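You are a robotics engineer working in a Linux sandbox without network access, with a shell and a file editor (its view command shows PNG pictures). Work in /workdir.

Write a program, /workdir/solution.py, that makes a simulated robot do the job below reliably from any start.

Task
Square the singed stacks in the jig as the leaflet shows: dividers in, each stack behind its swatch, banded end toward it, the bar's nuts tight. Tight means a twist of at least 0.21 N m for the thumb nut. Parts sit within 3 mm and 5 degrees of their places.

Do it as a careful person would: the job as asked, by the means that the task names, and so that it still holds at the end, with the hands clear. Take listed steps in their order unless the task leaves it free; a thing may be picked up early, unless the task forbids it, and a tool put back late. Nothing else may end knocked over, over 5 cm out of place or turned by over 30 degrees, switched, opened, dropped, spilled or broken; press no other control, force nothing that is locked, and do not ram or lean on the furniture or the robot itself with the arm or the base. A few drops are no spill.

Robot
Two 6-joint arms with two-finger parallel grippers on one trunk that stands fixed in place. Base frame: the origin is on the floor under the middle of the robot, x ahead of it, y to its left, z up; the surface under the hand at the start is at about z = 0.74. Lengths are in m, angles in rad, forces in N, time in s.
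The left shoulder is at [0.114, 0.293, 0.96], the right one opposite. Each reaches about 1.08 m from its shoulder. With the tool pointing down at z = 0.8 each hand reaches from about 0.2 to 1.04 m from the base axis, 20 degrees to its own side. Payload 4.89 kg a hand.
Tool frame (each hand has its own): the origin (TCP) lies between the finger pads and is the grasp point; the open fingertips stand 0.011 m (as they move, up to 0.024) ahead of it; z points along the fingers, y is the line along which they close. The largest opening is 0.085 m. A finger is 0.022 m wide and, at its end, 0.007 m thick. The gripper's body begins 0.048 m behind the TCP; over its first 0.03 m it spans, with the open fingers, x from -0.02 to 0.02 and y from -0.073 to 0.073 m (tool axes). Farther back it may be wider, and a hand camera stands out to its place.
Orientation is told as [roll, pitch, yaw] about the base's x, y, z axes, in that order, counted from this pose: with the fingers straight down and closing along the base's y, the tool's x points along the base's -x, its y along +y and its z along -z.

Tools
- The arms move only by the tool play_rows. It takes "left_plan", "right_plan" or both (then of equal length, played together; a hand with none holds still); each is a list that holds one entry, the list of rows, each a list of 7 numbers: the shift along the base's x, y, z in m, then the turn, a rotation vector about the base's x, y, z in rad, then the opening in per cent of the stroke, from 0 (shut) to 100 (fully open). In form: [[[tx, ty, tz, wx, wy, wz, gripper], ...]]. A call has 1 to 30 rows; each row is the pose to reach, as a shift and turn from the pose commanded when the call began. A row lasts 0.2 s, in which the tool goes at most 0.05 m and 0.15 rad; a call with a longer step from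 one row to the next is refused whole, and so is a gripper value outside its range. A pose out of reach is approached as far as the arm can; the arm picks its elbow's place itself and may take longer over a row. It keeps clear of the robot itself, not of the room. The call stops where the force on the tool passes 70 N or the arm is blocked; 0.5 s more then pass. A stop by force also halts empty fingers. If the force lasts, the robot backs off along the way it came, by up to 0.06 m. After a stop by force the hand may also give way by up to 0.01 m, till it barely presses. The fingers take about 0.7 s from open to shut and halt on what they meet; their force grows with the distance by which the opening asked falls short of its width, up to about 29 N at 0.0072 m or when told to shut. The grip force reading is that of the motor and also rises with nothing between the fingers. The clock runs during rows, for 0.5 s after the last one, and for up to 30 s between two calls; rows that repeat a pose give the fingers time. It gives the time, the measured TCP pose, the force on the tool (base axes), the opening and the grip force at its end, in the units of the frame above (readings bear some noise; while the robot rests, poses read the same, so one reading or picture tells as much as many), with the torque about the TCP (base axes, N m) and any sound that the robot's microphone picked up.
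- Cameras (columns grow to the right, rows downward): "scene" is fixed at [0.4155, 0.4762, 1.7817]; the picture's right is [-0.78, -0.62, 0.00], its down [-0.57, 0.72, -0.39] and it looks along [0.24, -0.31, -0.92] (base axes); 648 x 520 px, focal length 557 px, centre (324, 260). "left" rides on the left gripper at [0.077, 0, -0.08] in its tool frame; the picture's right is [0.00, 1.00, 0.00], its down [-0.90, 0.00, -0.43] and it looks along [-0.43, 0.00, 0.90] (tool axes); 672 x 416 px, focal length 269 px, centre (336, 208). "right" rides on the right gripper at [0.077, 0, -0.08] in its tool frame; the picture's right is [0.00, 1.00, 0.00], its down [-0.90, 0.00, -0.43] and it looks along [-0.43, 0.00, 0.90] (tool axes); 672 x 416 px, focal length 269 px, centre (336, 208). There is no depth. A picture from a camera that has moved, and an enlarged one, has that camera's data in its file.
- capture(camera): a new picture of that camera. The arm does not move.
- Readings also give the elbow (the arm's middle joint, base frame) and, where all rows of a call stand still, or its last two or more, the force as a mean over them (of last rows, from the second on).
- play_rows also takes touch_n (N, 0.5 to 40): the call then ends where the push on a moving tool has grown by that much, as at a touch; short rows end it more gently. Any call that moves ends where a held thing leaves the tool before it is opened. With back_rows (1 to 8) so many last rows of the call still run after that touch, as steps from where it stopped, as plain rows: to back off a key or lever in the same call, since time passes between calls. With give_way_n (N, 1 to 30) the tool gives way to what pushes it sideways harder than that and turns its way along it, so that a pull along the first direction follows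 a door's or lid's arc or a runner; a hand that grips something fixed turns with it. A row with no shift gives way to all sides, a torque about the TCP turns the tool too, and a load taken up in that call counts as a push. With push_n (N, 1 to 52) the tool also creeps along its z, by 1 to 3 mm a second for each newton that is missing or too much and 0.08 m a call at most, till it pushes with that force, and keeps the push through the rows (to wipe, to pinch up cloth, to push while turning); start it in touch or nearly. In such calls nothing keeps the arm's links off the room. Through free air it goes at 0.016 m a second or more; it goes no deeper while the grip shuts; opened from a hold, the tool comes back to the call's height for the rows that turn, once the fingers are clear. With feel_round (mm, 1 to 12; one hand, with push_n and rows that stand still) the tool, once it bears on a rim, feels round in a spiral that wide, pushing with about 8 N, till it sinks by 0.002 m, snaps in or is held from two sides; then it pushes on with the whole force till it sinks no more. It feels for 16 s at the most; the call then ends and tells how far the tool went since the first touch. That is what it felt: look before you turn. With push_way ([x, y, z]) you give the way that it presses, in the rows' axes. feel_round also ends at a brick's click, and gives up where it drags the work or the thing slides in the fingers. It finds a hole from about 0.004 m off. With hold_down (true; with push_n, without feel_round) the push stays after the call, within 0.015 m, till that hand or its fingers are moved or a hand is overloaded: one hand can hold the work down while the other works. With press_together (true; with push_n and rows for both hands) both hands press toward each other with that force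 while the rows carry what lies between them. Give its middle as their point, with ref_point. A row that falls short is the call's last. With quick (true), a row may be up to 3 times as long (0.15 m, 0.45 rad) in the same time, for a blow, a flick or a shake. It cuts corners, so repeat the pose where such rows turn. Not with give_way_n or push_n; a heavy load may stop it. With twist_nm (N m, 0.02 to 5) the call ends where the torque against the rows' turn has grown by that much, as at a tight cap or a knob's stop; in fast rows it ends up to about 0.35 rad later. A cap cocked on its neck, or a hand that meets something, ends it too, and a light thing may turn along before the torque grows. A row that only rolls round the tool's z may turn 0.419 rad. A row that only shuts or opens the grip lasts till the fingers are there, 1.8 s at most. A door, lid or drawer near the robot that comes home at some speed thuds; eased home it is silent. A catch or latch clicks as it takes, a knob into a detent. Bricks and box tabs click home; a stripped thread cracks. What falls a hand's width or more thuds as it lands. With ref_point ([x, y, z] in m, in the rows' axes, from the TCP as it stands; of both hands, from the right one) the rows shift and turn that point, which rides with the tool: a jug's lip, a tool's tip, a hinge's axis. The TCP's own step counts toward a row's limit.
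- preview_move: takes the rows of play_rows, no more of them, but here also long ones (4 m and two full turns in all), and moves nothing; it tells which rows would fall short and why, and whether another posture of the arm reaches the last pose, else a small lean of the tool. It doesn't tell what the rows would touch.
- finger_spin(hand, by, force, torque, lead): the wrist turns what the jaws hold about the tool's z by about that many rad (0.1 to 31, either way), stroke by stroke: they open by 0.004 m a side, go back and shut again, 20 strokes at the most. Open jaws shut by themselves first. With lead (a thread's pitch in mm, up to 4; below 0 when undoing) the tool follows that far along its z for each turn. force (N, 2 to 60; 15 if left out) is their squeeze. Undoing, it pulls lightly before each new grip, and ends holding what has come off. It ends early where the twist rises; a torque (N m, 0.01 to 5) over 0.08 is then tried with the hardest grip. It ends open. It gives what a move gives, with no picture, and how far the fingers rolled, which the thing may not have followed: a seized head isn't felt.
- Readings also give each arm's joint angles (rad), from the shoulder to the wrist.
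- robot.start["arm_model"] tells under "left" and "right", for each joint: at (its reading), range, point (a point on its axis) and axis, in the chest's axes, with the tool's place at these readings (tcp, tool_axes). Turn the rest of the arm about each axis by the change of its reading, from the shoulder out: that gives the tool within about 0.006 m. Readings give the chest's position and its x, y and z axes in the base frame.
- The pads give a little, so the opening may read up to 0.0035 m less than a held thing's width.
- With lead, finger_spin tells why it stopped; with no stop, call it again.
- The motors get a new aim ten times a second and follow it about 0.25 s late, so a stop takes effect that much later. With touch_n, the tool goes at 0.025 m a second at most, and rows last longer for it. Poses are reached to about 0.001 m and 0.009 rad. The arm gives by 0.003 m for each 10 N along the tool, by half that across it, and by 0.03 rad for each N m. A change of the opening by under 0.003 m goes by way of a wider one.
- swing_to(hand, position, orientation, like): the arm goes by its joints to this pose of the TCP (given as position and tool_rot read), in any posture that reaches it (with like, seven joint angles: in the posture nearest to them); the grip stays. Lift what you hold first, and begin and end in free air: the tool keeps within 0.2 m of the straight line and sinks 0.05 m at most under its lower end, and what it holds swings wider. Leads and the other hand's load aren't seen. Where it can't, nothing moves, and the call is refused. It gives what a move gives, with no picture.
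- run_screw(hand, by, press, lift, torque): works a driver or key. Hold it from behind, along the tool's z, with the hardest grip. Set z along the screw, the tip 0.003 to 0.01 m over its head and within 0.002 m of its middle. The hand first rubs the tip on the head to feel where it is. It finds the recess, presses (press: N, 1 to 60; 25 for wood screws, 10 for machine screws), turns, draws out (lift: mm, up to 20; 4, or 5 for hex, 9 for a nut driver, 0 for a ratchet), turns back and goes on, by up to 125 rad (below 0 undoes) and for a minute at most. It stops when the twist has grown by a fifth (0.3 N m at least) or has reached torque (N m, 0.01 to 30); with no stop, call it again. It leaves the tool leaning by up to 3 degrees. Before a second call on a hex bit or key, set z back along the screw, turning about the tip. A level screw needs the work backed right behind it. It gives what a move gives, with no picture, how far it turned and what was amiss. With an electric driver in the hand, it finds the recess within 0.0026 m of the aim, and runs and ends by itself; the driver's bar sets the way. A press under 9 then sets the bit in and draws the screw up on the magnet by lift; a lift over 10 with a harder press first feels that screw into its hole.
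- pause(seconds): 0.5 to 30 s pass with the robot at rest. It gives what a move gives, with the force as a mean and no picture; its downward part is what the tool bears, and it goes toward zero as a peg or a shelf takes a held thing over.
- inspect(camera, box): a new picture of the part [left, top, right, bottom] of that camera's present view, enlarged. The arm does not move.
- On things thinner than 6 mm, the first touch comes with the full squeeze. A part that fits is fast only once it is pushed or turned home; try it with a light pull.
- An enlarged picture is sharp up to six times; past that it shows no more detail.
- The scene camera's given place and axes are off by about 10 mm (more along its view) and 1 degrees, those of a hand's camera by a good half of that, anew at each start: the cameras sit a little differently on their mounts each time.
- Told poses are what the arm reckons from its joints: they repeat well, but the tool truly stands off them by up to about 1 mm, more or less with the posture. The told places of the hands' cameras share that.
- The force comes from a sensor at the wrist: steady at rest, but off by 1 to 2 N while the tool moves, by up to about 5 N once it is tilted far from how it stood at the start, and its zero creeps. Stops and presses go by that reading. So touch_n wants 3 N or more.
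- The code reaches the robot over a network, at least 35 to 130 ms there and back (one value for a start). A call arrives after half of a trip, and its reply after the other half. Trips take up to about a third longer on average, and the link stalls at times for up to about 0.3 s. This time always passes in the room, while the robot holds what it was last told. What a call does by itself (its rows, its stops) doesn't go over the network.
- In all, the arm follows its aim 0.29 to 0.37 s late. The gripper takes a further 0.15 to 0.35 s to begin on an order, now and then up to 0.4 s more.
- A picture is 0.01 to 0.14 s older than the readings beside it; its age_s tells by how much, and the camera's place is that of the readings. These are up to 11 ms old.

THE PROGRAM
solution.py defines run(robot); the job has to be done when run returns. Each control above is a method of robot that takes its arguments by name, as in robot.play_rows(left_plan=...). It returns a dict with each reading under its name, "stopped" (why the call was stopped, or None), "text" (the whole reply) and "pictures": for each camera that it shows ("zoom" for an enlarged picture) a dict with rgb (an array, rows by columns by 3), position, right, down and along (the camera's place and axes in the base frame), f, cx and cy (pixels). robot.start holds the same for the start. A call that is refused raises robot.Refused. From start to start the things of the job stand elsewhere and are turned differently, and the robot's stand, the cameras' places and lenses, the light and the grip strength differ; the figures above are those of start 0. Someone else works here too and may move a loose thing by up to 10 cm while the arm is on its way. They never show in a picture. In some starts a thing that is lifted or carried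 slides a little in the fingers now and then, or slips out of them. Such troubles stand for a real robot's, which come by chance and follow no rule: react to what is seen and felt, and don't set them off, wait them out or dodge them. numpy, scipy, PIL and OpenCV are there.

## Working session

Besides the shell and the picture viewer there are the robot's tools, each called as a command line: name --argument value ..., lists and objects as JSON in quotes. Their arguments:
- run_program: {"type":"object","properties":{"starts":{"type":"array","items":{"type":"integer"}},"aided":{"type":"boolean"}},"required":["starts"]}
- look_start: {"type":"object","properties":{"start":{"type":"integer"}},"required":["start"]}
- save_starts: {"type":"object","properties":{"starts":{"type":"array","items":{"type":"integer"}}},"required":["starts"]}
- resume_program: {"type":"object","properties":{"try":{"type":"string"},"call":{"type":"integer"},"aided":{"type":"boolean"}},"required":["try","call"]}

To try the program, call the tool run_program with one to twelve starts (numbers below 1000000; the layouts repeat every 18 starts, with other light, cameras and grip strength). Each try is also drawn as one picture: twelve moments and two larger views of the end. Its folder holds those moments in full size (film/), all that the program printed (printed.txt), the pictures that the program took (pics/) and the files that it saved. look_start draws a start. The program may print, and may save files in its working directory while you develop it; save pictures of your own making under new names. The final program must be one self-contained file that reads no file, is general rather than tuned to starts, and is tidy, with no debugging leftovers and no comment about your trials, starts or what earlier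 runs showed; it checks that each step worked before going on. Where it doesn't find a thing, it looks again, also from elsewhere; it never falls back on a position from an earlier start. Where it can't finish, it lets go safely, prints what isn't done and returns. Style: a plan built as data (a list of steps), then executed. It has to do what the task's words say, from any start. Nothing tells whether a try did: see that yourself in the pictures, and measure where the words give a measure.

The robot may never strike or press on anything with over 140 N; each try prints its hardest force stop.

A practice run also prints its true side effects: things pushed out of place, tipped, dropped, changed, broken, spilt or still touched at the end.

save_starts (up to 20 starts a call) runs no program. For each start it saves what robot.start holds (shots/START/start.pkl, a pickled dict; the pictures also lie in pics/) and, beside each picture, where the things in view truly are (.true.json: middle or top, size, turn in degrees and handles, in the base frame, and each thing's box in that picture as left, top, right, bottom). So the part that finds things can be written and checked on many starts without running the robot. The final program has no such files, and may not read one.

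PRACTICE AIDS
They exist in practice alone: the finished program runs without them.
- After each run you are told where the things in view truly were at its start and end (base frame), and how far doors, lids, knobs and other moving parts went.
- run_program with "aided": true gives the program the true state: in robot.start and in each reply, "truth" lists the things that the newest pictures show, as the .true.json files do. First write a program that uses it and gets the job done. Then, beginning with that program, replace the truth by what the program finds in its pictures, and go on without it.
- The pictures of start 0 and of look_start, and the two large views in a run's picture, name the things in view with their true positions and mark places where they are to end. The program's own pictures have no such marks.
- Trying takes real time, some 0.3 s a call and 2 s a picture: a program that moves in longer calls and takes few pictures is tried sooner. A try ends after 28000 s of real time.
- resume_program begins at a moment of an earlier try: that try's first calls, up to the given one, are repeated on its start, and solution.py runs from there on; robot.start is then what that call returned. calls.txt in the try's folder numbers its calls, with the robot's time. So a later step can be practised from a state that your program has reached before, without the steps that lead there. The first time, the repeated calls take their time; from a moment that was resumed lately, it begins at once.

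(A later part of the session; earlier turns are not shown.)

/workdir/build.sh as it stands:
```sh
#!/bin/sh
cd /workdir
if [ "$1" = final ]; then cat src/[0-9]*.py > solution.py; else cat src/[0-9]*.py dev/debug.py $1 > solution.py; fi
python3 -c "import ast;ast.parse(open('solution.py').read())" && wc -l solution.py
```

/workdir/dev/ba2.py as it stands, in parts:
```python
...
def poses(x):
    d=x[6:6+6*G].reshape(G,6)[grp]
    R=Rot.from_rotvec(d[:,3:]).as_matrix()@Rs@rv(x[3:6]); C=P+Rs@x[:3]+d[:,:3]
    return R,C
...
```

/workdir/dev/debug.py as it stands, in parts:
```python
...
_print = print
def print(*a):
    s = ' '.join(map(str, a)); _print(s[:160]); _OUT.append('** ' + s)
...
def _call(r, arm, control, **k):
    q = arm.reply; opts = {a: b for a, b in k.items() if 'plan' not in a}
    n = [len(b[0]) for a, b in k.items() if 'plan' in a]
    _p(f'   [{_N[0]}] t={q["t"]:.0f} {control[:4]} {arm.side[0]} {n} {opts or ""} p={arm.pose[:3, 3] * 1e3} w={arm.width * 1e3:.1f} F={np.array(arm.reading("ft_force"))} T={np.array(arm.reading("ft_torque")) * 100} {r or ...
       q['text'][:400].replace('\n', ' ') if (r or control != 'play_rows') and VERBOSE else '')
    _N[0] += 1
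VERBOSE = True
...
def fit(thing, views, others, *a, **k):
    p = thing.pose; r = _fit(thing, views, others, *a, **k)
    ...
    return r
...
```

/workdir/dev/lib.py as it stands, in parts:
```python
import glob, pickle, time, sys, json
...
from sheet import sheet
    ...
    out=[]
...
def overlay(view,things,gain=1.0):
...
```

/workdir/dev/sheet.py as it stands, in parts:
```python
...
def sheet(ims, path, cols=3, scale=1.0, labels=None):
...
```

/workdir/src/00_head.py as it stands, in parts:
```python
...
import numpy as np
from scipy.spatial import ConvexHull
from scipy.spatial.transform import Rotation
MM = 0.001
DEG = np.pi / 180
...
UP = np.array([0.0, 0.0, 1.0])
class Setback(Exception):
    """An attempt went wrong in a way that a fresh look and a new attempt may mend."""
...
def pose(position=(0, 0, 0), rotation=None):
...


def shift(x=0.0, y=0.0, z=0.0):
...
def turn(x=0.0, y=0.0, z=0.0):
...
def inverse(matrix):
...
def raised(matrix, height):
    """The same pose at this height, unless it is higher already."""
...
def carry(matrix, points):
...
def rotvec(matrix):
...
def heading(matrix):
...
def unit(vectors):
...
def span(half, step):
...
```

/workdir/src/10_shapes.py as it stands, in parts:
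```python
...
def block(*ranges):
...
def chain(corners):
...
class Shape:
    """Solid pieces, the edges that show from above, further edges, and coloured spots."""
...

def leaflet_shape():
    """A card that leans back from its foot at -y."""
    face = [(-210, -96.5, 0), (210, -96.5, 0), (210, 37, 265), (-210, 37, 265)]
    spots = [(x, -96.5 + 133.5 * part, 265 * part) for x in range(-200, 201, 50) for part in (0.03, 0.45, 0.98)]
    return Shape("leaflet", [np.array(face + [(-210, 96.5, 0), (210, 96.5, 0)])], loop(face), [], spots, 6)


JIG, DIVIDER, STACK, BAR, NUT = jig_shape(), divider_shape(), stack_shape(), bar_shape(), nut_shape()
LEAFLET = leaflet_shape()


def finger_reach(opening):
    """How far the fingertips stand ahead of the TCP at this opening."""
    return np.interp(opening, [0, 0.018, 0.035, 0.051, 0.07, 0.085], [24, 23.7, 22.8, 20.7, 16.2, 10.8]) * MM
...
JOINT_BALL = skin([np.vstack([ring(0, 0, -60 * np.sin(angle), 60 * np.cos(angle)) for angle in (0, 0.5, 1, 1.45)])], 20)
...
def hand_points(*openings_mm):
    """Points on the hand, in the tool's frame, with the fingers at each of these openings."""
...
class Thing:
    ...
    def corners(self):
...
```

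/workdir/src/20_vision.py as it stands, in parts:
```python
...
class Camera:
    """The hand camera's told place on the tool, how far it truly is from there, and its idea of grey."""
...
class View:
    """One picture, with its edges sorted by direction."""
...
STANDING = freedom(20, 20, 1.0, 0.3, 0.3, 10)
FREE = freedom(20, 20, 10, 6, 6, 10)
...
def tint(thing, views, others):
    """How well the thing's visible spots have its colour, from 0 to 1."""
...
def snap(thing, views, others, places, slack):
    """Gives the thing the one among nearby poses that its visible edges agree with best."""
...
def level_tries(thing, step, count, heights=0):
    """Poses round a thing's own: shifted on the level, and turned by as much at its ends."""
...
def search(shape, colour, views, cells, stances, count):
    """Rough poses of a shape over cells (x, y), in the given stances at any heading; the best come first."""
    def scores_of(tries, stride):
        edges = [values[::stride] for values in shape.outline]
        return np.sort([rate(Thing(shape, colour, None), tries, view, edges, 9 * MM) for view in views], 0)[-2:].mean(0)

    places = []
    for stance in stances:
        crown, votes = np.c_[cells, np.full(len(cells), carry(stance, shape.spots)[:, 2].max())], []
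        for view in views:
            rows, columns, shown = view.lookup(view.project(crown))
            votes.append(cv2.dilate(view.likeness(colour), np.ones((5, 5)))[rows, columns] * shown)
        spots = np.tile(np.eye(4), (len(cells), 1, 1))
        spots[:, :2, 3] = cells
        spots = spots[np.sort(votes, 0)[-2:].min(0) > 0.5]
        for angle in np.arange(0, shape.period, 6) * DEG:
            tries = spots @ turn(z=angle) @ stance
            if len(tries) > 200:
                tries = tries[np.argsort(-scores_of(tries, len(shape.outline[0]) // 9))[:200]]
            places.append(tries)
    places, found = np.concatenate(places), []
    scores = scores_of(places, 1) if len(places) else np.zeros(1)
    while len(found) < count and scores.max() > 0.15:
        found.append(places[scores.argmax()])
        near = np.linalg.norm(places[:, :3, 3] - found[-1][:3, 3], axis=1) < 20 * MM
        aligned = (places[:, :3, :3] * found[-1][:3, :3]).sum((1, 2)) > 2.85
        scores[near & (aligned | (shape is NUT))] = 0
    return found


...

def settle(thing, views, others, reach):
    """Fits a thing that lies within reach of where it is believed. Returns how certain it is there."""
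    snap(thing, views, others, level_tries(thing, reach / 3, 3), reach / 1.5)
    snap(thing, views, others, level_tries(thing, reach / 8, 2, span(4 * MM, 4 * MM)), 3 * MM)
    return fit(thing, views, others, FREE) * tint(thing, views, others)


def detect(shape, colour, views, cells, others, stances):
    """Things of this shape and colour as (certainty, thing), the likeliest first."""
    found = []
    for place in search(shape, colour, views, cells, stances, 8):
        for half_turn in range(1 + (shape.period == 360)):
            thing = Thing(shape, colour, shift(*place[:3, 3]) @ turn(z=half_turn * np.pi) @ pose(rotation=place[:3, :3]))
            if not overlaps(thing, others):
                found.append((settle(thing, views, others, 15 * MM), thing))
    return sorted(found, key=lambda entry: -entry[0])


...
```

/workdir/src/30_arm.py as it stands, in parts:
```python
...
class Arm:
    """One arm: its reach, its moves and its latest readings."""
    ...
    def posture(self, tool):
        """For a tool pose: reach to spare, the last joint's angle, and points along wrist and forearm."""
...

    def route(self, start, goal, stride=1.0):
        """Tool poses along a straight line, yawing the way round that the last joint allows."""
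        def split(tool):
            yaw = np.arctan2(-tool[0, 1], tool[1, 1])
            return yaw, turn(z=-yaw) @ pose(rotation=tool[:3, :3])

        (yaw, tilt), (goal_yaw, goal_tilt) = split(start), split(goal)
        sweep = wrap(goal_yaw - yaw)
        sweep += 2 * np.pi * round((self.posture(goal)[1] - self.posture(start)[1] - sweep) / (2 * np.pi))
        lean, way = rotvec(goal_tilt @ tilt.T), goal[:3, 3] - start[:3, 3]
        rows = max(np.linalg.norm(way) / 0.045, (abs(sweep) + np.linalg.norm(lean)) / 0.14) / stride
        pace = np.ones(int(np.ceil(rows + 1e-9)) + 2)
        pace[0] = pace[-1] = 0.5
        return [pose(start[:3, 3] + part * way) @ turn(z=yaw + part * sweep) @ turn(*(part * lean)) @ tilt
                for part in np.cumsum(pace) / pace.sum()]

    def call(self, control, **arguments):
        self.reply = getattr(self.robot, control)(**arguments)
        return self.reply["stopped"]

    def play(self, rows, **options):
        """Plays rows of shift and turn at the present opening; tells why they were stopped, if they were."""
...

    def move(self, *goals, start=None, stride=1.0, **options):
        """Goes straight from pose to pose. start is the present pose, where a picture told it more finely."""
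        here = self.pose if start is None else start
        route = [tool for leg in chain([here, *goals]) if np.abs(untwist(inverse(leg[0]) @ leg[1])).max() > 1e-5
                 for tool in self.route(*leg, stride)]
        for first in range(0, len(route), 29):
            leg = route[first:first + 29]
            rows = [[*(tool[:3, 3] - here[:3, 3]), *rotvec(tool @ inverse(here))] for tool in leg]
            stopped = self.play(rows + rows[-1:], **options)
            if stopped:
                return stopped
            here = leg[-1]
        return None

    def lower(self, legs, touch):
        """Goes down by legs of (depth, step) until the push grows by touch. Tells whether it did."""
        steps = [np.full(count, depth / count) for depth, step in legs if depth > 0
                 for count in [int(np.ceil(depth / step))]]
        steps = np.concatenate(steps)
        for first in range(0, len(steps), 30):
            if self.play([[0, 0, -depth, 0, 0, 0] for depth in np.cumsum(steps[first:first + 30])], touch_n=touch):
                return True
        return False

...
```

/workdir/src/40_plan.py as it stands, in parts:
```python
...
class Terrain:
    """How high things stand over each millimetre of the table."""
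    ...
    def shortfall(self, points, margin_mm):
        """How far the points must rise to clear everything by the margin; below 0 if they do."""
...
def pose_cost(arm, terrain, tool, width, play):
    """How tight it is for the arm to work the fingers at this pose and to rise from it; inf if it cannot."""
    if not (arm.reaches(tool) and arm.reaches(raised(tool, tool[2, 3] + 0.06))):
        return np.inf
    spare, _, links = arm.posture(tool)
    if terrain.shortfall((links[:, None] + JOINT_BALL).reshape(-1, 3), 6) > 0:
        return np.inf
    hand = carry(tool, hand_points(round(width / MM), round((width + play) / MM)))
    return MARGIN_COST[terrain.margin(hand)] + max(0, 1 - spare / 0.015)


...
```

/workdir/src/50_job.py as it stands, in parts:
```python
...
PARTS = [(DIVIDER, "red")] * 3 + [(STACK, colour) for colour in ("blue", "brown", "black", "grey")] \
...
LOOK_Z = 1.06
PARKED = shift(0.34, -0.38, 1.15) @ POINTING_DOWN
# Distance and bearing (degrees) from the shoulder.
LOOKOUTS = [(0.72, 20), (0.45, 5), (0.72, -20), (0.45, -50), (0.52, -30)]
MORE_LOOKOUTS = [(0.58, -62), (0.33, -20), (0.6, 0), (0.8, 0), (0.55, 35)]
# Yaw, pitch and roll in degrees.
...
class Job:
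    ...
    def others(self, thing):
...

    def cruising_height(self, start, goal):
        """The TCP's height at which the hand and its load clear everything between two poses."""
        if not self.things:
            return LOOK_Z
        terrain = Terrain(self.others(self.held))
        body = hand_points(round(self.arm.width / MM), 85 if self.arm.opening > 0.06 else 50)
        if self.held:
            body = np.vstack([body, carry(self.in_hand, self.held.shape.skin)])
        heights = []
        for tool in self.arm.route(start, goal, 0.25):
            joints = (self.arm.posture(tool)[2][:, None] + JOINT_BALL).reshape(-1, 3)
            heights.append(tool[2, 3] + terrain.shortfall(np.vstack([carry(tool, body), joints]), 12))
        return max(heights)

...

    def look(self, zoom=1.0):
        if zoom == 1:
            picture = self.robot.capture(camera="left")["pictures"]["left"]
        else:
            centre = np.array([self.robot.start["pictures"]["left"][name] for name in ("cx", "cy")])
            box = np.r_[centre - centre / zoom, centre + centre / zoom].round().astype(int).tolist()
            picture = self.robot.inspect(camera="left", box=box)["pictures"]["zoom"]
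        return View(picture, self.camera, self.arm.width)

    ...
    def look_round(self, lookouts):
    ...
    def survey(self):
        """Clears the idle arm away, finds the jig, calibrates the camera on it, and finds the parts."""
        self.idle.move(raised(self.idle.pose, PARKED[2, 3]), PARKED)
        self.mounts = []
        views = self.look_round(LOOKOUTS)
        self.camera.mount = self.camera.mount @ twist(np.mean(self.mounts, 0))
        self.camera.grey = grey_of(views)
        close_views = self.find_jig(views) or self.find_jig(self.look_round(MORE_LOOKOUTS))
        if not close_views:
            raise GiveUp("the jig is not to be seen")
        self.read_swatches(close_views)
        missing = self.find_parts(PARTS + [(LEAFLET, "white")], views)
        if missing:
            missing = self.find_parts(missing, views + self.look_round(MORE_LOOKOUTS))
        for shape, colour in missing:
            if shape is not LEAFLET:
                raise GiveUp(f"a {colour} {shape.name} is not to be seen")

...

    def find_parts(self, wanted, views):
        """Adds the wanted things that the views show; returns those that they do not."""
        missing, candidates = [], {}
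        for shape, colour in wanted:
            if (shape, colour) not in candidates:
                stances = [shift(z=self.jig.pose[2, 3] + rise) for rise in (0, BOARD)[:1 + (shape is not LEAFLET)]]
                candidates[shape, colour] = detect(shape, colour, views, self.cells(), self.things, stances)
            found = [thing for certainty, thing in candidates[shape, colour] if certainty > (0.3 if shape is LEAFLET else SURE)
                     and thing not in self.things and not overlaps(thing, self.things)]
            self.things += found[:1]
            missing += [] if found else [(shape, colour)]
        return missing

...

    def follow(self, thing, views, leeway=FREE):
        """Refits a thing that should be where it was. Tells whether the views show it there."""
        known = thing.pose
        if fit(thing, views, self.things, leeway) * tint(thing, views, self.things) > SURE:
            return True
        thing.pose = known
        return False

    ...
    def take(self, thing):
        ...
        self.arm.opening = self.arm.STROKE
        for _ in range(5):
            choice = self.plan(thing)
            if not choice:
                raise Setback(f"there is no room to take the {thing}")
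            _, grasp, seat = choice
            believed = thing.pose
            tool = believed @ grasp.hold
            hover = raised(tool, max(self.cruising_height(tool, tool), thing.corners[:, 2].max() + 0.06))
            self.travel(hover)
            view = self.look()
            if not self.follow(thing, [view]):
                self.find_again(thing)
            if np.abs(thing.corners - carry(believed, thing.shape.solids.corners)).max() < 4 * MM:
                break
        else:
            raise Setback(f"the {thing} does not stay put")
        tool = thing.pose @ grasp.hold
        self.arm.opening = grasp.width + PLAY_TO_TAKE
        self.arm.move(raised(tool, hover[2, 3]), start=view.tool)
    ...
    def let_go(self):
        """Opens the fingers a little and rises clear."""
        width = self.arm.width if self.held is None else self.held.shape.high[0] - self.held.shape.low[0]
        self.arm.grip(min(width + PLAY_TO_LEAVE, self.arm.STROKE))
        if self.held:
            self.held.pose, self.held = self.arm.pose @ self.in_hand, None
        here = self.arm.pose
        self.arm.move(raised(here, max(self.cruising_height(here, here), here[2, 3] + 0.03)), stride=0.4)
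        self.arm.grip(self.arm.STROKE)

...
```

run_program --starts '[3]'

```text
start 3: the program ran to its end; ended at 130 s after 42 calls; force stops 0; side effects: sq divider0 is still touched; picture: runs/009_start3/film.png
truly, at the start (base frame, m): squaring jig middle [0.761, 0.156, 0.815], turned -135.0 degrees; black lining stack middle [0.477, -0.053, 0.802], turned -133.0 degrees; blue lining stack middle [0.878, 0.384, 0.802], turned -133.0 degrees; grey lining stack middle [0.576, 0.052, 0.802], turned 47.0 degrees; brown lining stack middle [0.976, 0.49, 0.802], turned -133.0 degrees; divider middle [1.025, 0.542, 0.784], turned -133.0 degrees; divider middle [0.924, 0.434, 0.784], turned -133.0 degrees; divider middle [0.529, 0.003, 0.784], turned -133.0 degrees; clamp bar middle [0.403, -0.087, 0.756], turned -43.0 degrees; thumb nut middle [0.872, 0.586, 0.757], turned 137.0 degrees; thumb nut middle [0.774, 0.456, 0.757], turned 67.0 degrees; divider board middle [0.48, -0.006, 0.75], turned -133.0 degrees; squaring leaflet middle [0.92, -0.069, 0.873], turned -127.0 degrees
truly, at the end (base frame, m): squaring jig middle [0.723, 0.091, 0.815], turned -138.0 degrees; black lining stack middle [0.45, -0.072, 0.802], turned -138.0 degrees; blue lining stack middle [0.771, 0.239, 0.792], turned -130.0 degrees; grey lining stack middle [0.557, 0.024, 0.802], turned 42.0 degrees; brown lining stack middle [0.867, 0.336, 0.792], turned 47.0 degrees; divider middle [0.811, 0.207, 0.843], turned -128.0 degrees; divider middle [0.858, 0.34, 0.766], turned 47.0 degrees; divider middle [0.507, -0.021, 0.784], turned -138.0 degrees; clamp bar middle [0.376, -0.1, 0.756], turned -47.0 degrees; thumb nut middle [0.826, 0.514, 0.757],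 turned 136.0 degrees; thumb nut middle [0.726, 0.386, 0.757], turned 65.0 degrees; stack board middle [0.882, 0.411, 0.75], turned -134.0 degrees; squaring leaflet middle [0.92, -0.069, 0.873], turned -127.0 degrees; sandal leaflet middle [0.471, -0.698, 0.983], turned -135.0 degrees; divider board middle [0.457, -0.026, 0.75], turned -138.0 degrees
first divider the red divider is not in the fingers as it should be
```

```bash
cd /workdir && cut -c1-230 runs/009_start3/log.txt | tail -n +22; cat runs/009_start3/calls.txt | tail -16 | cut -c1-160
```

```text
   [21] t=51 play l [17]  p=[ 769.8  141.4 1059.5] w=85.2 F=[-0.8 -0.6  0. ] T=[  9. -11.   4.]  
   [22] pic 10
  calibrate 4.3s [79.7 82.8 83.  82.7 83.8 86.2 74.6 73.4 85.  79.9 82.9] err=[-2.2 -3.5 -1.1 -0.1  0.2 -0.2] jig=[759.4 155.4 740.6] -135.0
  calibrate 4.3s [70.9 72.3 75.7 75.3 78.2 72.5 69.9 66.3 80.6 74.2 79.1] err=[-1.9 -3.9 -1.  -0.2  0.2 -0.3] jig=[759.4 155.3 740.4] 45.0
{'black': -78.67500000000001, 'blue': -26.225, 'grey': 26.225, 'brown': 78.67500000000001}
  detect 1.5s red divider 0.87[528.3   2.4 784.1]47 0.87[528.3   2.4 784.1]47 0.79[922.4 433.7 783.7]47 0.79[922.4 433.6 783.7]47
  detect 3.0s blue stack 0.77[876.1 384.1 801.9]-133 0.77[876.1 384.1 801.9]-133 0.77[876.1 384.1 801.9]-133 0.77[876.1 384.1 801.9]-133
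  detect 3.3s brown stack 0.73[974.2 489.4 801.6]-133 0.73[974.2 489.4 801.6]-133 0.73[974.2 489.4 801.6]-133 0.61[978.  490.5 798.5]-136
  detect 2.9s black stack 0.80[475.8 -52.2 802.5]-133 0.80[475.8 -52.2 802.5]-133 0.57[471.8 -48.3 804. ]-134 0.36[467.5 -44.3 803.5]47
  detect 16.8s grey stack 0.80[575.   51.9 801.9]47 0.80[575.   51.9 801.9]47 0.80[575.   51.9 801.9]47 0.80[575.   51.9 801.9]47
  detect 0.3s brass nut 0.95[772.3 455.6 757.7]5 0.95[772.3 455.6 757.7]4 0.95[772.3 455.6 757.7]5 0.95[772.3 455.6 757.7]-3
  detect 7.9s steel bar 0.98[401.8 -87.1 755.6]47 0.56[812.5 587.2 741.9]135 0.52[809.9 -37.5 746.3]143 0.50[801.  -49.2 746.6]143
  detect 2.5s white leaflet 0.05[801.5  65.4 877.5]-121 0.04[849.9 129.2 873.7]48 0.04[723.3 -54.4 873.8]-129 0.04[824.2 144.6 877.1]-125
   [23] t=88 play l [28]  p=[ 331.4  -91.9 1150.3] w=85.2 F=[ 0.5  0.4 -0.4] T=[-7.  7.  0.]  
   [24] pic 11
   [25] t=91 play l [12]  p=[ 370.5  307.2 1149.5] w=85.2 F=[-0.2 -0.2 -0.3] T=[ 3. -3.  0.]  
   [26] pic 12
   [27] t=94 play l [10]  p=[ 660.7  420.4 1150.1] w=85.2 F=[-0.7 -0.1 -0.2] T=[  0. -12.   0.]  
   [28] pic 13
   [29] t=97 play l [8]  p=[ 860.   419.6 1150. ] w=85.2 F=[-0.3  0.6  0.2] T=[-10.  -4.   1.]  
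   [30] pic 14
   [31] t=101 play l [14]  p=[ 510.5  735.9 1150.3] w=85.2 F=[ 0.2 -0.1 -0.4] T=[2. 0. 0.]  
   [32] pic 15
  detect 8.5s white leaflet 0.37[959.4 -33.2 873.1]-129 0.25[758.2  23.2 868.1]56 0.08[720.1 -24.6 871. ]54 0.07[752.5   9.9 867.5]55
  best_grasp 0.9s red divider cost=1.6 tip y=8 z=53 lean=-20 cam=0.9
   [33] t=114 play l [17]  p=[1011.6  552.1  880.1] w=85.2 F=[-0.8  0.3  0.1] T=[-1. -9.  1.]  
   [34] pic 16
  fit red divider v[16] sup=0.96 tint=1.00 d=[-3.3  1.6 -0.6 -1.   3.   0. ]
   [35] t=116 play l [4]  p=[1009.3  555.3  879.9] w=25.2 F=[-0.3 -0.3  0.2] T=[ 8. -1.  2.]  
   [36] t=118 play l [4]  p=[1009.3  555.3  879.9] w=25.2 F=[-0.3  0.2 -0.1] T=[-1. -3. -1.]  
   [37] t=121 play l [12] {'touch_n': 6} p=[1009.5  555.5  822.7] w=25.2 F=[-0.3  0.1  0.3] T=[ 4. -1.  1.]  
   [38] t=123 play l [4]  p=[1009.9  556.1  823. ] w=16.0 F=[0.4 2.  0.5] T=[ 20. -16.   2.]  
   [39] t=125 play l [6]  p=[1009.9  555.9  843.1] w=16.0 F=[-0.7  0.1 -1.6] T=[ 2. -8.  0.]  
   [40] t=127 play l [23]  p=[1007.4  555.   904.1] w=16.0 F=[-0.4  0.2 -1.3] T=[ 1. -2. -1.]  
   [41] t=130 play l [13]  p=[789.1 208.8 886.6] w=22.0 F=[10.3 13.2 10.5] T=[ 54. -50.  21.]  
** first divider the red divider is not in the fingers as it should be
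27 91.2 s capture
28 94.1 s play_rows
29 94.2 s capture
30 96.7 s play_rows
31 96.8 s capture
32 100.6 s play_rows
33 100.7 s capture
34 114.5 s play_rows
35 114.6 s capture
36 116.3 s play_rows
37 117.9 s play_rows
38 121.1 s play_rows
39 123.1 s play_rows
40 125.1 s play_rows
41 126.6 s play_rows
42 129.9 s play_rows
```

View /workdir/runs/009_start3/film.png

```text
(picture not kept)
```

```bash
cd /workdir && cat > dev/x.py <<'E'
def run(robot):
    _print(robot.start['text'][:900]); _print(robot.start['stopped'], [k for k in robot.start])
    a = Arm(robot, 'left') if 'arm_model' in robot.start else None
    if a: _print(a.posture(a.pose)[:2])
E
./build.sh dev/x.py; cat >> dev/lib.py <<'E'
SH={s.name:s for s in (JIG,DIVIDER,STACK,BAR,NUT,LEAFLET)}
def load(run):
    L=pickle.load(open(glob.glob(f'/workdir/runs/{run}*/log.pkl')[0],'rb')); return L
def mkview(l,cal=None):
    c=cal or l; cam=Camera(c['mount'],c['error'],c['grey']); t=l['told']
    rgb=cv2.imdecode(l['rgb'],1)
    return View(dict(rgb=rgb,position=t[:3,3],right=t[:3,0],down=t[:3,1],along=t[:3,2],f=l['f'],cx=l['c'][0]+.5,cy=l['c'][1]+.5),cam,l['width'])
def mkthings(l): return [Thing(SH[n],c,p) for n,c,p in l['things']]
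E
cd dev && python3 - <<'E'
from lib import *
L=load('009_start3'); T=mkthings(L[-1])
sheet([overlay(mkview(L[i],L[-1]),T) for i in (0,1,2,3,4,16)],'../tmp/a.png',2)
E
```

```text
1317 solution.py
```

resume_program --try "009_start3" --call 41

```text
start 3: the program ran to its end; ended at 127 s after 0 calls; force stops 0; side effects: sq divider0 is still touched; picture: runs/010_start3/film.png
truly, at the start (base frame, m): squaring jig middle [0.761, 0.156, 0.815], turned -135.0 degrees; black lining stack middle [0.477, -0.053, 0.802], turned -133.0 degrees; blue lining stack middle [0.878, 0.384, 0.802], turned -133.0 degrees; grey lining stack middle [0.576, 0.052, 0.802], turned 47.0 degrees; brown lining stack middle [0.976, 0.49, 0.802], turned -133.0 degrees; divider middle [1.025, 0.542, 0.784], turned -133.0 degrees; divider middle [0.924, 0.434, 0.784], turned -133.0 degrees; divider middle [0.529, 0.003, 0.784], turned -133.0 degrees; clamp bar middle [0.403, -0.087, 0.756], turned -43.0 degrees; thumb nut middle [0.872, 0.586, 0.757], turned 137.0 degrees; thumb nut middle [0.774, 0.456, 0.757], turned 67.0 degrees; divider board middle [0.48, -0.006, 0.75], turned -133.0 degrees; squaring leaflet middle [0.92, -0.069, 0.873], turned -127.0 degrees
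truly, at the end (base frame, m): squaring jig middle [0.761, 0.156, 0.815], turned -135.0 degrees; black lining stack middle [0.477, -0.053, 0.802], turned -133.0 degrees; blue lining stack middle [0.878, 0.384, 0.802], turned -133.0 degrees; grey lining stack middle [0.576, 0.052, 0.802], turned 47.0 degrees; brown lining stack middle [0.976, 0.49, 0.802], turned -133.0 degrees; divider middle [1.022, 0.541, 0.865], turned -133.0 degrees; divider middle [0.924, 0.434, 0.784], turned -133.0 degrees; divider middle [0.529, 0.003, 0.784], turned -133.0 degrees; clamp bar middle [0.403, -0.087, 0.756], turned -43.0 degrees; thumb nut middle [0.872, 0.586, 0.757], turned 137.0 degrees; thumb nut middle [0.774, 0.456, 0.757], turned 67.0 degrees; stack board middle [0.929, 0.484, 0.75], turned -133.0 degrees; sandal leaflet middle [0.471, -0.698, 0.983], turned -135.0 degrees
t: 126.6
left_position: [1.0074, 0.555, 0.9043]
left_tool_rot: [-0.038, -0.37, -0.731]
left_ft_force: [-0.4, 0.2, -1.3]
left_ft_torque: [0.01, -0.02, -0.01]
left_grip_width: 0.016
left_gripper_force: 37.5
left_joint angles: [-0.37, 1.368, 0.0, 0.021, 1.527, 1.225, -1.084]
left_elbow: [0.451, 0.564, 1.045]
left hand out of reach, approached as far as the arm can: row 3 (row 3: joint 3 at its end (1 is at the shoulder); short by 0.023 m and 0.0 rad)
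right_position: [0.3398, -0.3802, 1.1501]
right_tool_rot: [0.0, 0.0, 0.0]
right_ft_force: [0.2, -0.8, 0.3]
right_ft_torque: [0.09, 0.01, 0.0]
right_grip_width: 0.0852
right_gripper_force: 0.0
right_joint angles: [-0.353, -0.586, 0.0, 1.957, 1.37, 1.571, -0.353]
right_elbow: [-0.1578, -0.332, 1.3141]
left joints allow a turn about the tool's z of: [1.92, -4.014]
chest position: [0.0002, -0.0, 0.9601]
chest axes: [[1.0, 0.0, 0.0], [0.0, 1.0, 0.00
None ['stopped', 'text', 't', 'left_position', 'left_tool_rot', 'left_ft_force', 'left_ft_torque', 'left_grip_width', 'left_gripper_force', 'left_joint angles', 'left_elbow', 'left hand out of reach, approached as far as the arm can', 'right_position', 'right_tool_rot', 'right_ft_force', 'right_ft_torque', 'right_grip_width', 'right_gripper_force', 'right_joint angles', 'right_elbow', "left joints allow a turn about the tool's z of", 'chest position', 'chest axes', 'pictures', 'arm_model']
(np.float64(0.00041544788020431156), np.float64(-1.0832231530631238))
```

View /workdir/tmp/a.png

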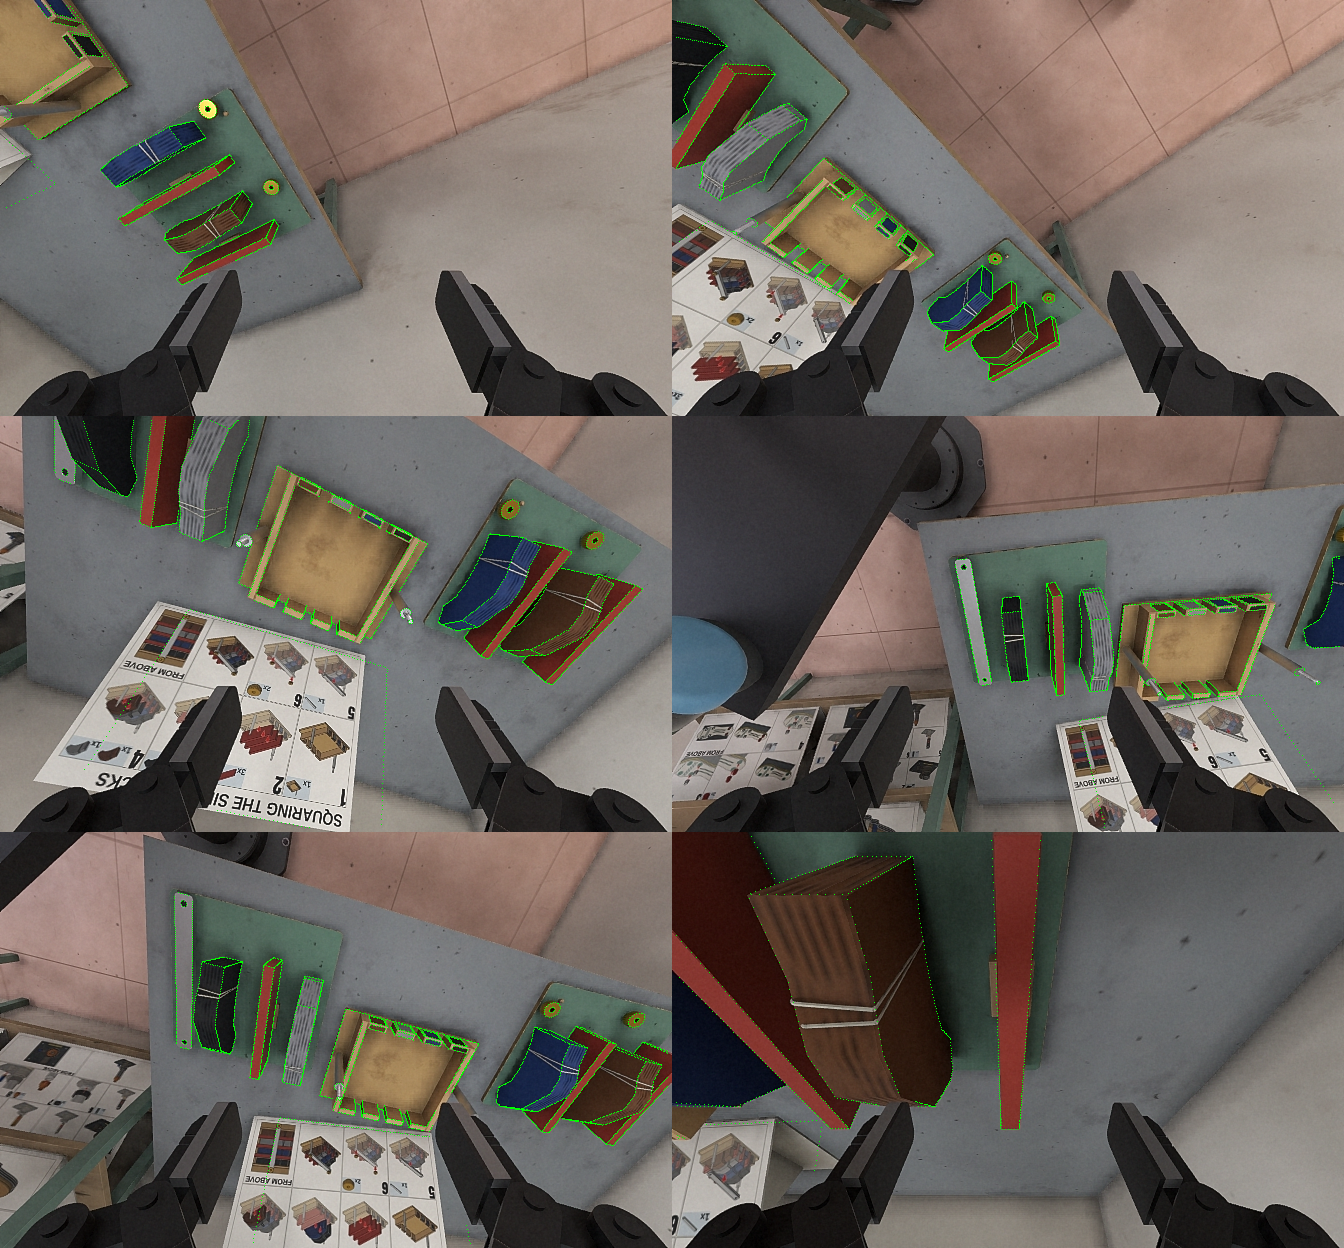

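```bash
cd /workdir && python3 - <<'E'
def sub(path, pairs):
    s=open(path).read()
    for a,b in pairs:
        if isinstance(a,tuple):
            i=s.index(a[0]); j=s.index(a[1],i); s=s[:i]+b+s[j:]
        else:
            assert a in s,(path,a); s=s.replace(a,b)
    open(path,'w').write(s)
open('dev/sub.py','w').write('''def sub(path, pairs):
    path='/workdir/'+path; s=open(path).read()
    for a,b in pairs:
        if isinstance(a,tuple):
            i=s.index(a[0]); j=s.index(a[1],i) if a[1] else len(s); s=s[:i]+b+s[j:]
        else:
            assert a in s,(path,a); s=s.replace(a,b)
    open(path,'w').write(s)
''')
sub('src/00_head.py',[('from scipy.spatial import ConvexHull','from scipy.ndimage import maximum_filter1d\nfrom scipy.spatial import ConvexHull')])
sub('src/30_arm.py',[
(('    def route(','        def split'),'''    def within_reach(self, tool):
        """The pose, drawn toward the shoulder as far as the arm's reach asks."""
        inward = unit((self.base - tool[:3, 3]) * (1, 1, 0))
        return shift(*inward * 1.2 * max(0, 0.002 - self.posture(tool)[0])) @ tool

    def route(self, start, goal, stride=1.0):
        """Tool poses along a straight line, yawing the way round that the last joint allows."""
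'''),
('''        pace = np.ones(int(np.ceil(rows + 1e-9)) + 2)
''','''        pace = np.ones(int(rows) + 2)
'''),
('''        return self.reply["stopped"]
''','''        return self.reply["stopped"] or next((name for name in self.reply if "out of reach" in name), None)
'''),
(('    def move(','    def lower('),'''    def follow(self, route, start=None):
        """Plays a route of tool poses. start is the present pose, where a picture told it more finely."""
        here = self.pose if start is None else start
        for first in range(0, len(route), 29):
            leg = route[first:first + 29]
            rows = [[*(tool[:3, 3] - here[:3, 3]), *rotvec(tool @ inverse(here))] for tool in leg]
            stopped = self.play(rows + rows[-1:])
            if stopped:
                raise Setback(f"the arm was stopped on its way: {stopped}")
            here = leg[-1]

    def move(self, goal, start=None, stride=1.0):
        self.follow(self.route(self.pose if start is None else start, goal, stride), start)

'''),
])
sub('src/40_plan.py',[('raised(tool, tool[2, 3] + 0.06)','shift(z=0.13) @ tool')])
sub('src/20_vision.py',[('carry(stance, shape.spots)[:, 2].max()','carry(stance, shape.spots)[:, 2].mean()'),('np.ones((5, 5))','np.ones((7, 7))'),
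(('def settle(','def detect('),'''def settle(thing, views, others, reach):
    """Fits a thing that lies within reach of where it is believed. Returns how certain it is there."""
    stance = pose(rotation=thing.pose[:3, :3])
    snap(thing, views, others, level_tries(thing, reach / 3, 3), reach / 1.5)
    snap(thing, views, others, level_tries(thing, reach / 8, 2, span(4 * MM, 4 * MM)), 3 * MM)
    share = fit(thing, views, others, FREE)
    tilt = np.cross(thing.pose[:3, :3] @ stance[2, :3], UP)
    if np.linalg.norm(tilt) < 1.7 * DEG or thing.shape is NUT:
        thing.pose = shift(*thing.middle) @ turn(*tilt) @ shift(*-thing.middle) @ thing.pose
        share = fit(thing, views, others, STANDING, radii=(0.9,))
    return share * tint(thing, views, others)


''')])
sub('src/10_shapes.py',[(('def leaflet_shape','JIG, DIVIDER'),'''def leaflet_shape():
    """A card that leans back from its foot at -y."""
    def on_face(x, part):
        return x, -96.5 + 133.5 * part, 265 * part

    face = [on_face(-210, 0), on_face(210, 0), on_face(210, 1), on_face(-210, 1)]
    return Shape("leaflet", [np.array(face + [(-210, 96.5, 0), (210, 96.5, 0)])],
                 chain([on_face(-210, 0.6), *face[:2], on_face(210, 0.6)]),
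                 chain([on_face(210, 0.6), *face[2:], on_face(-210, 0.6)]),
                 [on_face(x, part) for x in range(-200, 201, 50) for part in (0.02, 0.43)], 6)


''')])
sub('src/50_job.py',[
('LOOKOUTS = [(0.72, 20), (0.45, 5), (0.72, -20), (0.45, -50), (0.52, -30)]','LOOKOUTS = [(0.52, -5), (0.76, 5), (0.74, -22), (0.58, -52), (0.55, -32)]'),
('[(0.58, -62), (0.33, -20), (0.6, 0), (0.8, 0), (0.55, 35)]','[(0.66, -58), (0.4, -40), (0.66, -38), (0.79, -8), (0.65, 22)]'),
(('    def cruising_height','    def look(self'),'''    def clear_heights(self, route):
        """For each tool pose, the TCP's height at which the arm and its load clear everything."""
        if not self.things:
            return np.full(len(route), LOOK_Z)
        terrain = Terrain(self.others(self.held))
        body = hand_points(*(5 * round(opening / 0.005) for opening in (self.arm.width, max(self.arm.opening, 0.015))))
        if self.held:
            body = np.vstack([body, carry(self.in_hand, self.held.shape.skin)])
        joints = [(self.arm.posture(tool)[2][:, None] + JOINT_BALL).reshape(-1, 3) for tool in route]
        return np.array([tool[2, 3] + terrain.shortfall(np.vstack([carry(tool, body), balls]), 14)
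                         for tool, balls in zip(route, joints)])

    def travel(self, goal):
        """Goes straight up, across over whatever stands between, and straight down to a tool pose."""
        start = self.arm.pose
        route = [start] + self.arm.route(start, goal, 0.22)
        heights = np.maximum(maximum_filter1d(self.clear_heights(route), 9), [tool[2, 3] for tool in route])
        heights = np.minimum(np.maximum.accumulate(heights), np.maximum.accumulate(heights[::-1])[::-1])
        steps = np.arange(len(route))
        heights = (heights - 6 * MM * np.abs(steps[:, None] - steps)).max(1)
        across = [self.arm.within_reach(raised(route[step], heights[step])) for step in [*steps[:-1:4], -1]]
        self.arm.follow(self.arm.route(start, across[0]) + across + self.arm.route(across[-1], goal))

'''),
('self.idle.move(raised(self.idle.pose, PARKED[2, 3]), PARKED)','self.idle.move(raised(self.idle.pose, PARKED[2, 3]))\n        self.idle.move(PARKED)'),
('max(self.cruising_height(tool, tool), thing.corners[:, 2].max() + 0.06)','max(*self.clear_heights([tool]), thing.corners[:, 2].max() + 0.06)'),
('max(self.cruising_height(here, here), here[2, 3] + 0.03)','max(*self.clear_heights([here]), here[2, 3] + 0.03)'),
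('def follow(self, thing, views, leeway=FREE)','def refit(self, thing, views, leeway=STANDING)'),('self.follow(','self.refit('),
('''        missing = self.find_parts(PARTS + [(LEAFLET, "white")], views)
        if missing:
            missing = self.find_parts(missing, views + self.look_round(MORE_LOOKOUTS))
''','''        missing = self.find_parts(PARTS + [(LEAFLET, "white")], views, self.cells(self.jig.middle, 0.56))
        if missing:
            missing = self.find_parts(missing, views + self.look_round(MORE_LOOKOUTS), self.cells())
'''),
('def find_parts(self, wanted, views):','def find_parts(self, wanted, views, cells):'),('detect(shape, colour, views, self.cells(), self.things, stances)','detect(shape, colour, views, cells, self.things, stances)'),
])
sub('dev/debug.py',[("q['text'][:400].replace('\\n', ' ') if (r or control != 'play_rows') and VERBOSE else '')","{a: b for a, b in q.items() if not a.startswith(('left_', 'right_', 'chest', 'left joints', 'right joints')) and a not in ('t', 'text', 'stopped', 'pictures', 'arm_model', 'truth')} or '')")])
E
cd dev && python3 t7.py | cut -c1-100; python3 - <<'E'
from lib import *
L=load('009_start3'); T=mkthings(L[-1]); V=[mkview(L[i],L[-1]) for i in range(5)]
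cells=block(np.arange(0.3,1.3,0.007),np.arange(-0.4,0.7,0.007))
print([(round(q,2),t.middle*1e3,round(heading(t.pose)/DEG)) for q,t in detect(LEAFLET,'white',V,cells,T[:-1],[shift(z=0.7406)])[:4]])
t=Thing(LEAFLET,'white',shift(0.92,-0.069,0.7406)@turn(z=-127*DEG)); print(fit(t,V,T[:-1],FREE),tint(t,V,T[:-1]),t.middle)
E
```

```text
[6510, 5250, 410, 24] 1.7629244327545166 5600
0 2s  D1.6 y-8 z53 l+20 c- @-52| D1.6 y+36 z42 l+0 c+ @0| D0.6 y+16 z38 l-10 c+ @52| blu0.5 y-6 z78 
1 4s  D2.2 y-36 z44 l+30 c- @-52| D1.8 y-18 z58 l+0 c- @0| D3.4 y-32 z58 l+20 c- @52| blu0.5 y-6 z78
2 2s  D2.2 y-30 z39 l+30 c- @-52| D1.4 y+18 z52 l+0 c+ @0| D1.3 y-16 z48 l+10 c- @52| blu0.5 y-6 z78
3 2s  D1.9 y-44 z38 l+20 c- @-52| D1.7 y+24 z52 l+0 c+ @0| D1.3 y-16 z48 l+10 c- @52| blu0.5 y-6 z78
4 2s  D1.7 y-20 z48 l+20 c- @-52| D1.5 y+18 z52 l+0 c+ @0| D0.7 y+16 z38 l-10 c+ @52| blu0.5 y-6 z78
5 2s  D3.0 y-10 z61 l+45 c+ @-52| D1.4 y+18 z52 l+0 c+ @0| D1.4 y-20 z43 l+20 c- @52| blu0.5 y-6 z78
6 2s  D1.8 y-26 z38 l+20 c- @-52| D1.7 y+30 z48 l+0 c+ @0| D1.2 y-14 z43 l+20 c- @52| blu0.5 y-6 z78
7 2s  D1.8 y-12 z49 l+30 c- @-52| D1.7 y+30 z48 l+0 c+ @0| D1.3 y-14 z43 l+20 c- @52| blu0.5 y-6 z78
8 3s  D4.2 y-74 z48 l+20 c- @-52| D1.4 y+18 z52 l+0 c+ @0| D1.3 y-20 z43 l+20 c- @52| blu0.5 y-6 z78
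9 3s  D1.6 y-0 z54 l+30 c- @-52| D1.3 y+16 z48 l-10 c+ @0| D2.0 y+14 z58 l-20 c+ @52| blu0.5 y-6 z78
10 3s  D1.6 y-0 z54 l+30 c- @-52| D1.8 y-18 z58 l+0 c- @0| D5.4 y+76 z38 l-10 c- @52| blu0.5 y-6 z78
11 2s  D1.8 y-24 z44 l+30 c- @-52| D1.8 y-18 z58 l+0 c- @0| D1.7 y+8 z58 l-20 c+ @52| blu0.5 y-6 z78
12 2s  D1.6 y-20 z48 l+20 c- @-52| D1.7 y+30 z48 l+0 c+ @0| D1.2 y-14 z43 l+20 c- @52| blu0.5 y-6 z7
13 2s  D1.4 y-14 z48 l+20 c- @-52| D1.4 y+18 z52 l+0 c+ @0| D1.2 y-14 z43 l+20 c- @52| blu0.5 y-6 z7
14 2s  D5.9 y-55 z50 l+70 c- @-52| D1.8 y-18 z58 l+0 c- @0| D1.2 y-14 z43 l+20 c- @52| blu0.5 y-6 z7
15 2s  D2.0 y-30 z44 l+30 c- @-52| D1.8 y-18 z58 l+0 c- @0| D1.3 y-8 z48 l+20 c- @52| blu0.5 y-6 z78
16 2s  D2.0 y-24 z39 l+30 c- @-52| D1.8 y-18 z58 l+0 c- @0| D1.2 y-14 z43 l+20 c- @52| blu0.5 y-6 z7
17 2s  D1.8 y-12 z49 l+30 c- @-52| D1.8 y-18 z58 l+0 c- @0| D1.2 y-14 z43 l+20 c- @52| blu0.5 y-6 z7
[(0.61, array([924.5 , -73.68, 871.31]), -127), (0.58, array([925.1 , -73.94, 873.9 ]), -128), (0.43, array([995.26,  11.66, 877.01]), -127), (0.38, array([ 859.11, -159.32,  872.04]), -127)]
0.9389002323150635 0.6486532688140869 [ 0.92 -0.07  0.87]
```

```bash
cd /workdir && sed -i 's/route(start, goal, 0.22)/route(start, goal, 0.21)/' src/50_job.py && ./build.sh
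```

```text
1330 solution.py
```

run_program --starts '[3]'

```text
start 3: the program ran to its end; ended at 234 s after 86 calls; force stops 0; side effects: none; picture: runs/011_start3/film.png
truly, at the start (base frame, m): squaring jig middle [0.761, 0.156, 0.815], turned -135.0 degrees; black lining stack middle [0.477, -0.053, 0.802], turned -133.0 degrees; blue lining stack middle [0.878, 0.384, 0.802], turned -133.0 degrees; grey lining stack middle [0.576, 0.052, 0.802], turned 47.0 degrees; brown lining stack middle [0.976, 0.49, 0.802], turned -133.0 degrees; divider middle [1.025, 0.542, 0.784], turned -133.0 degrees; divider middle [0.924, 0.434, 0.784], turned -133.0 degrees; divider middle [0.529, 0.003, 0.784], turned -133.0 degrees; clamp bar middle [0.403, -0.087, 0.756], turned -43.0 degrees; thumb nut middle [0.872, 0.586, 0.757], turned 137.0 degrees; thumb nut middle [0.774, 0.456, 0.757], turned 67.0 degrees; divider board middle [0.48, -0.006, 0.75], turned -133.0 degrees; squaring leaflet middle [0.92, -0.069, 0.873], turned -127.0 degrees
truly, at the end (base frame, m): squaring jig middle [0.761, 0.156, 0.815], turned -135.0 degrees; black lining stack middle [0.477, -0.053, 0.802], turned -133.0 degrees; blue lining stack middle [0.878, 0.384, 0.802], turned -133.0 degrees; grey lining stack middle [0.576, 0.052, 0.802], turned 47.0 degrees; brown lining stack middle [0.976, 0.49, 0.802], turned -133.0 degrees; divider middle [0.798, 0.193, 0.789], turned -135.0 degrees; divider middle [0.761, 0.155, 0.789], turned -135.0 degrees; divider middle [0.727, 0.115, 0.789], turned -135.0 degrees; clamp bar middle [0.403, -0.087, 0.756], turned -43.0 degrees; thumb nut middle [0.872, 0.586, 0.757], turned 137.0 degrees; thumb nut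 middle [0.774, 0.456, 0.757], turned 67.0 degrees; squaring leaflet middle [0.92, -0.069, 0.873], turned -127.0 degrees; divider board middle [0.48, -0.006, 0.75], turned -133.0 degrees; sandal leaflet middle [0.471, -0.698, 0.983], turned -135.0 degrees
third divider the red divider sits 4.2 mm and 0.2 degrees off
```

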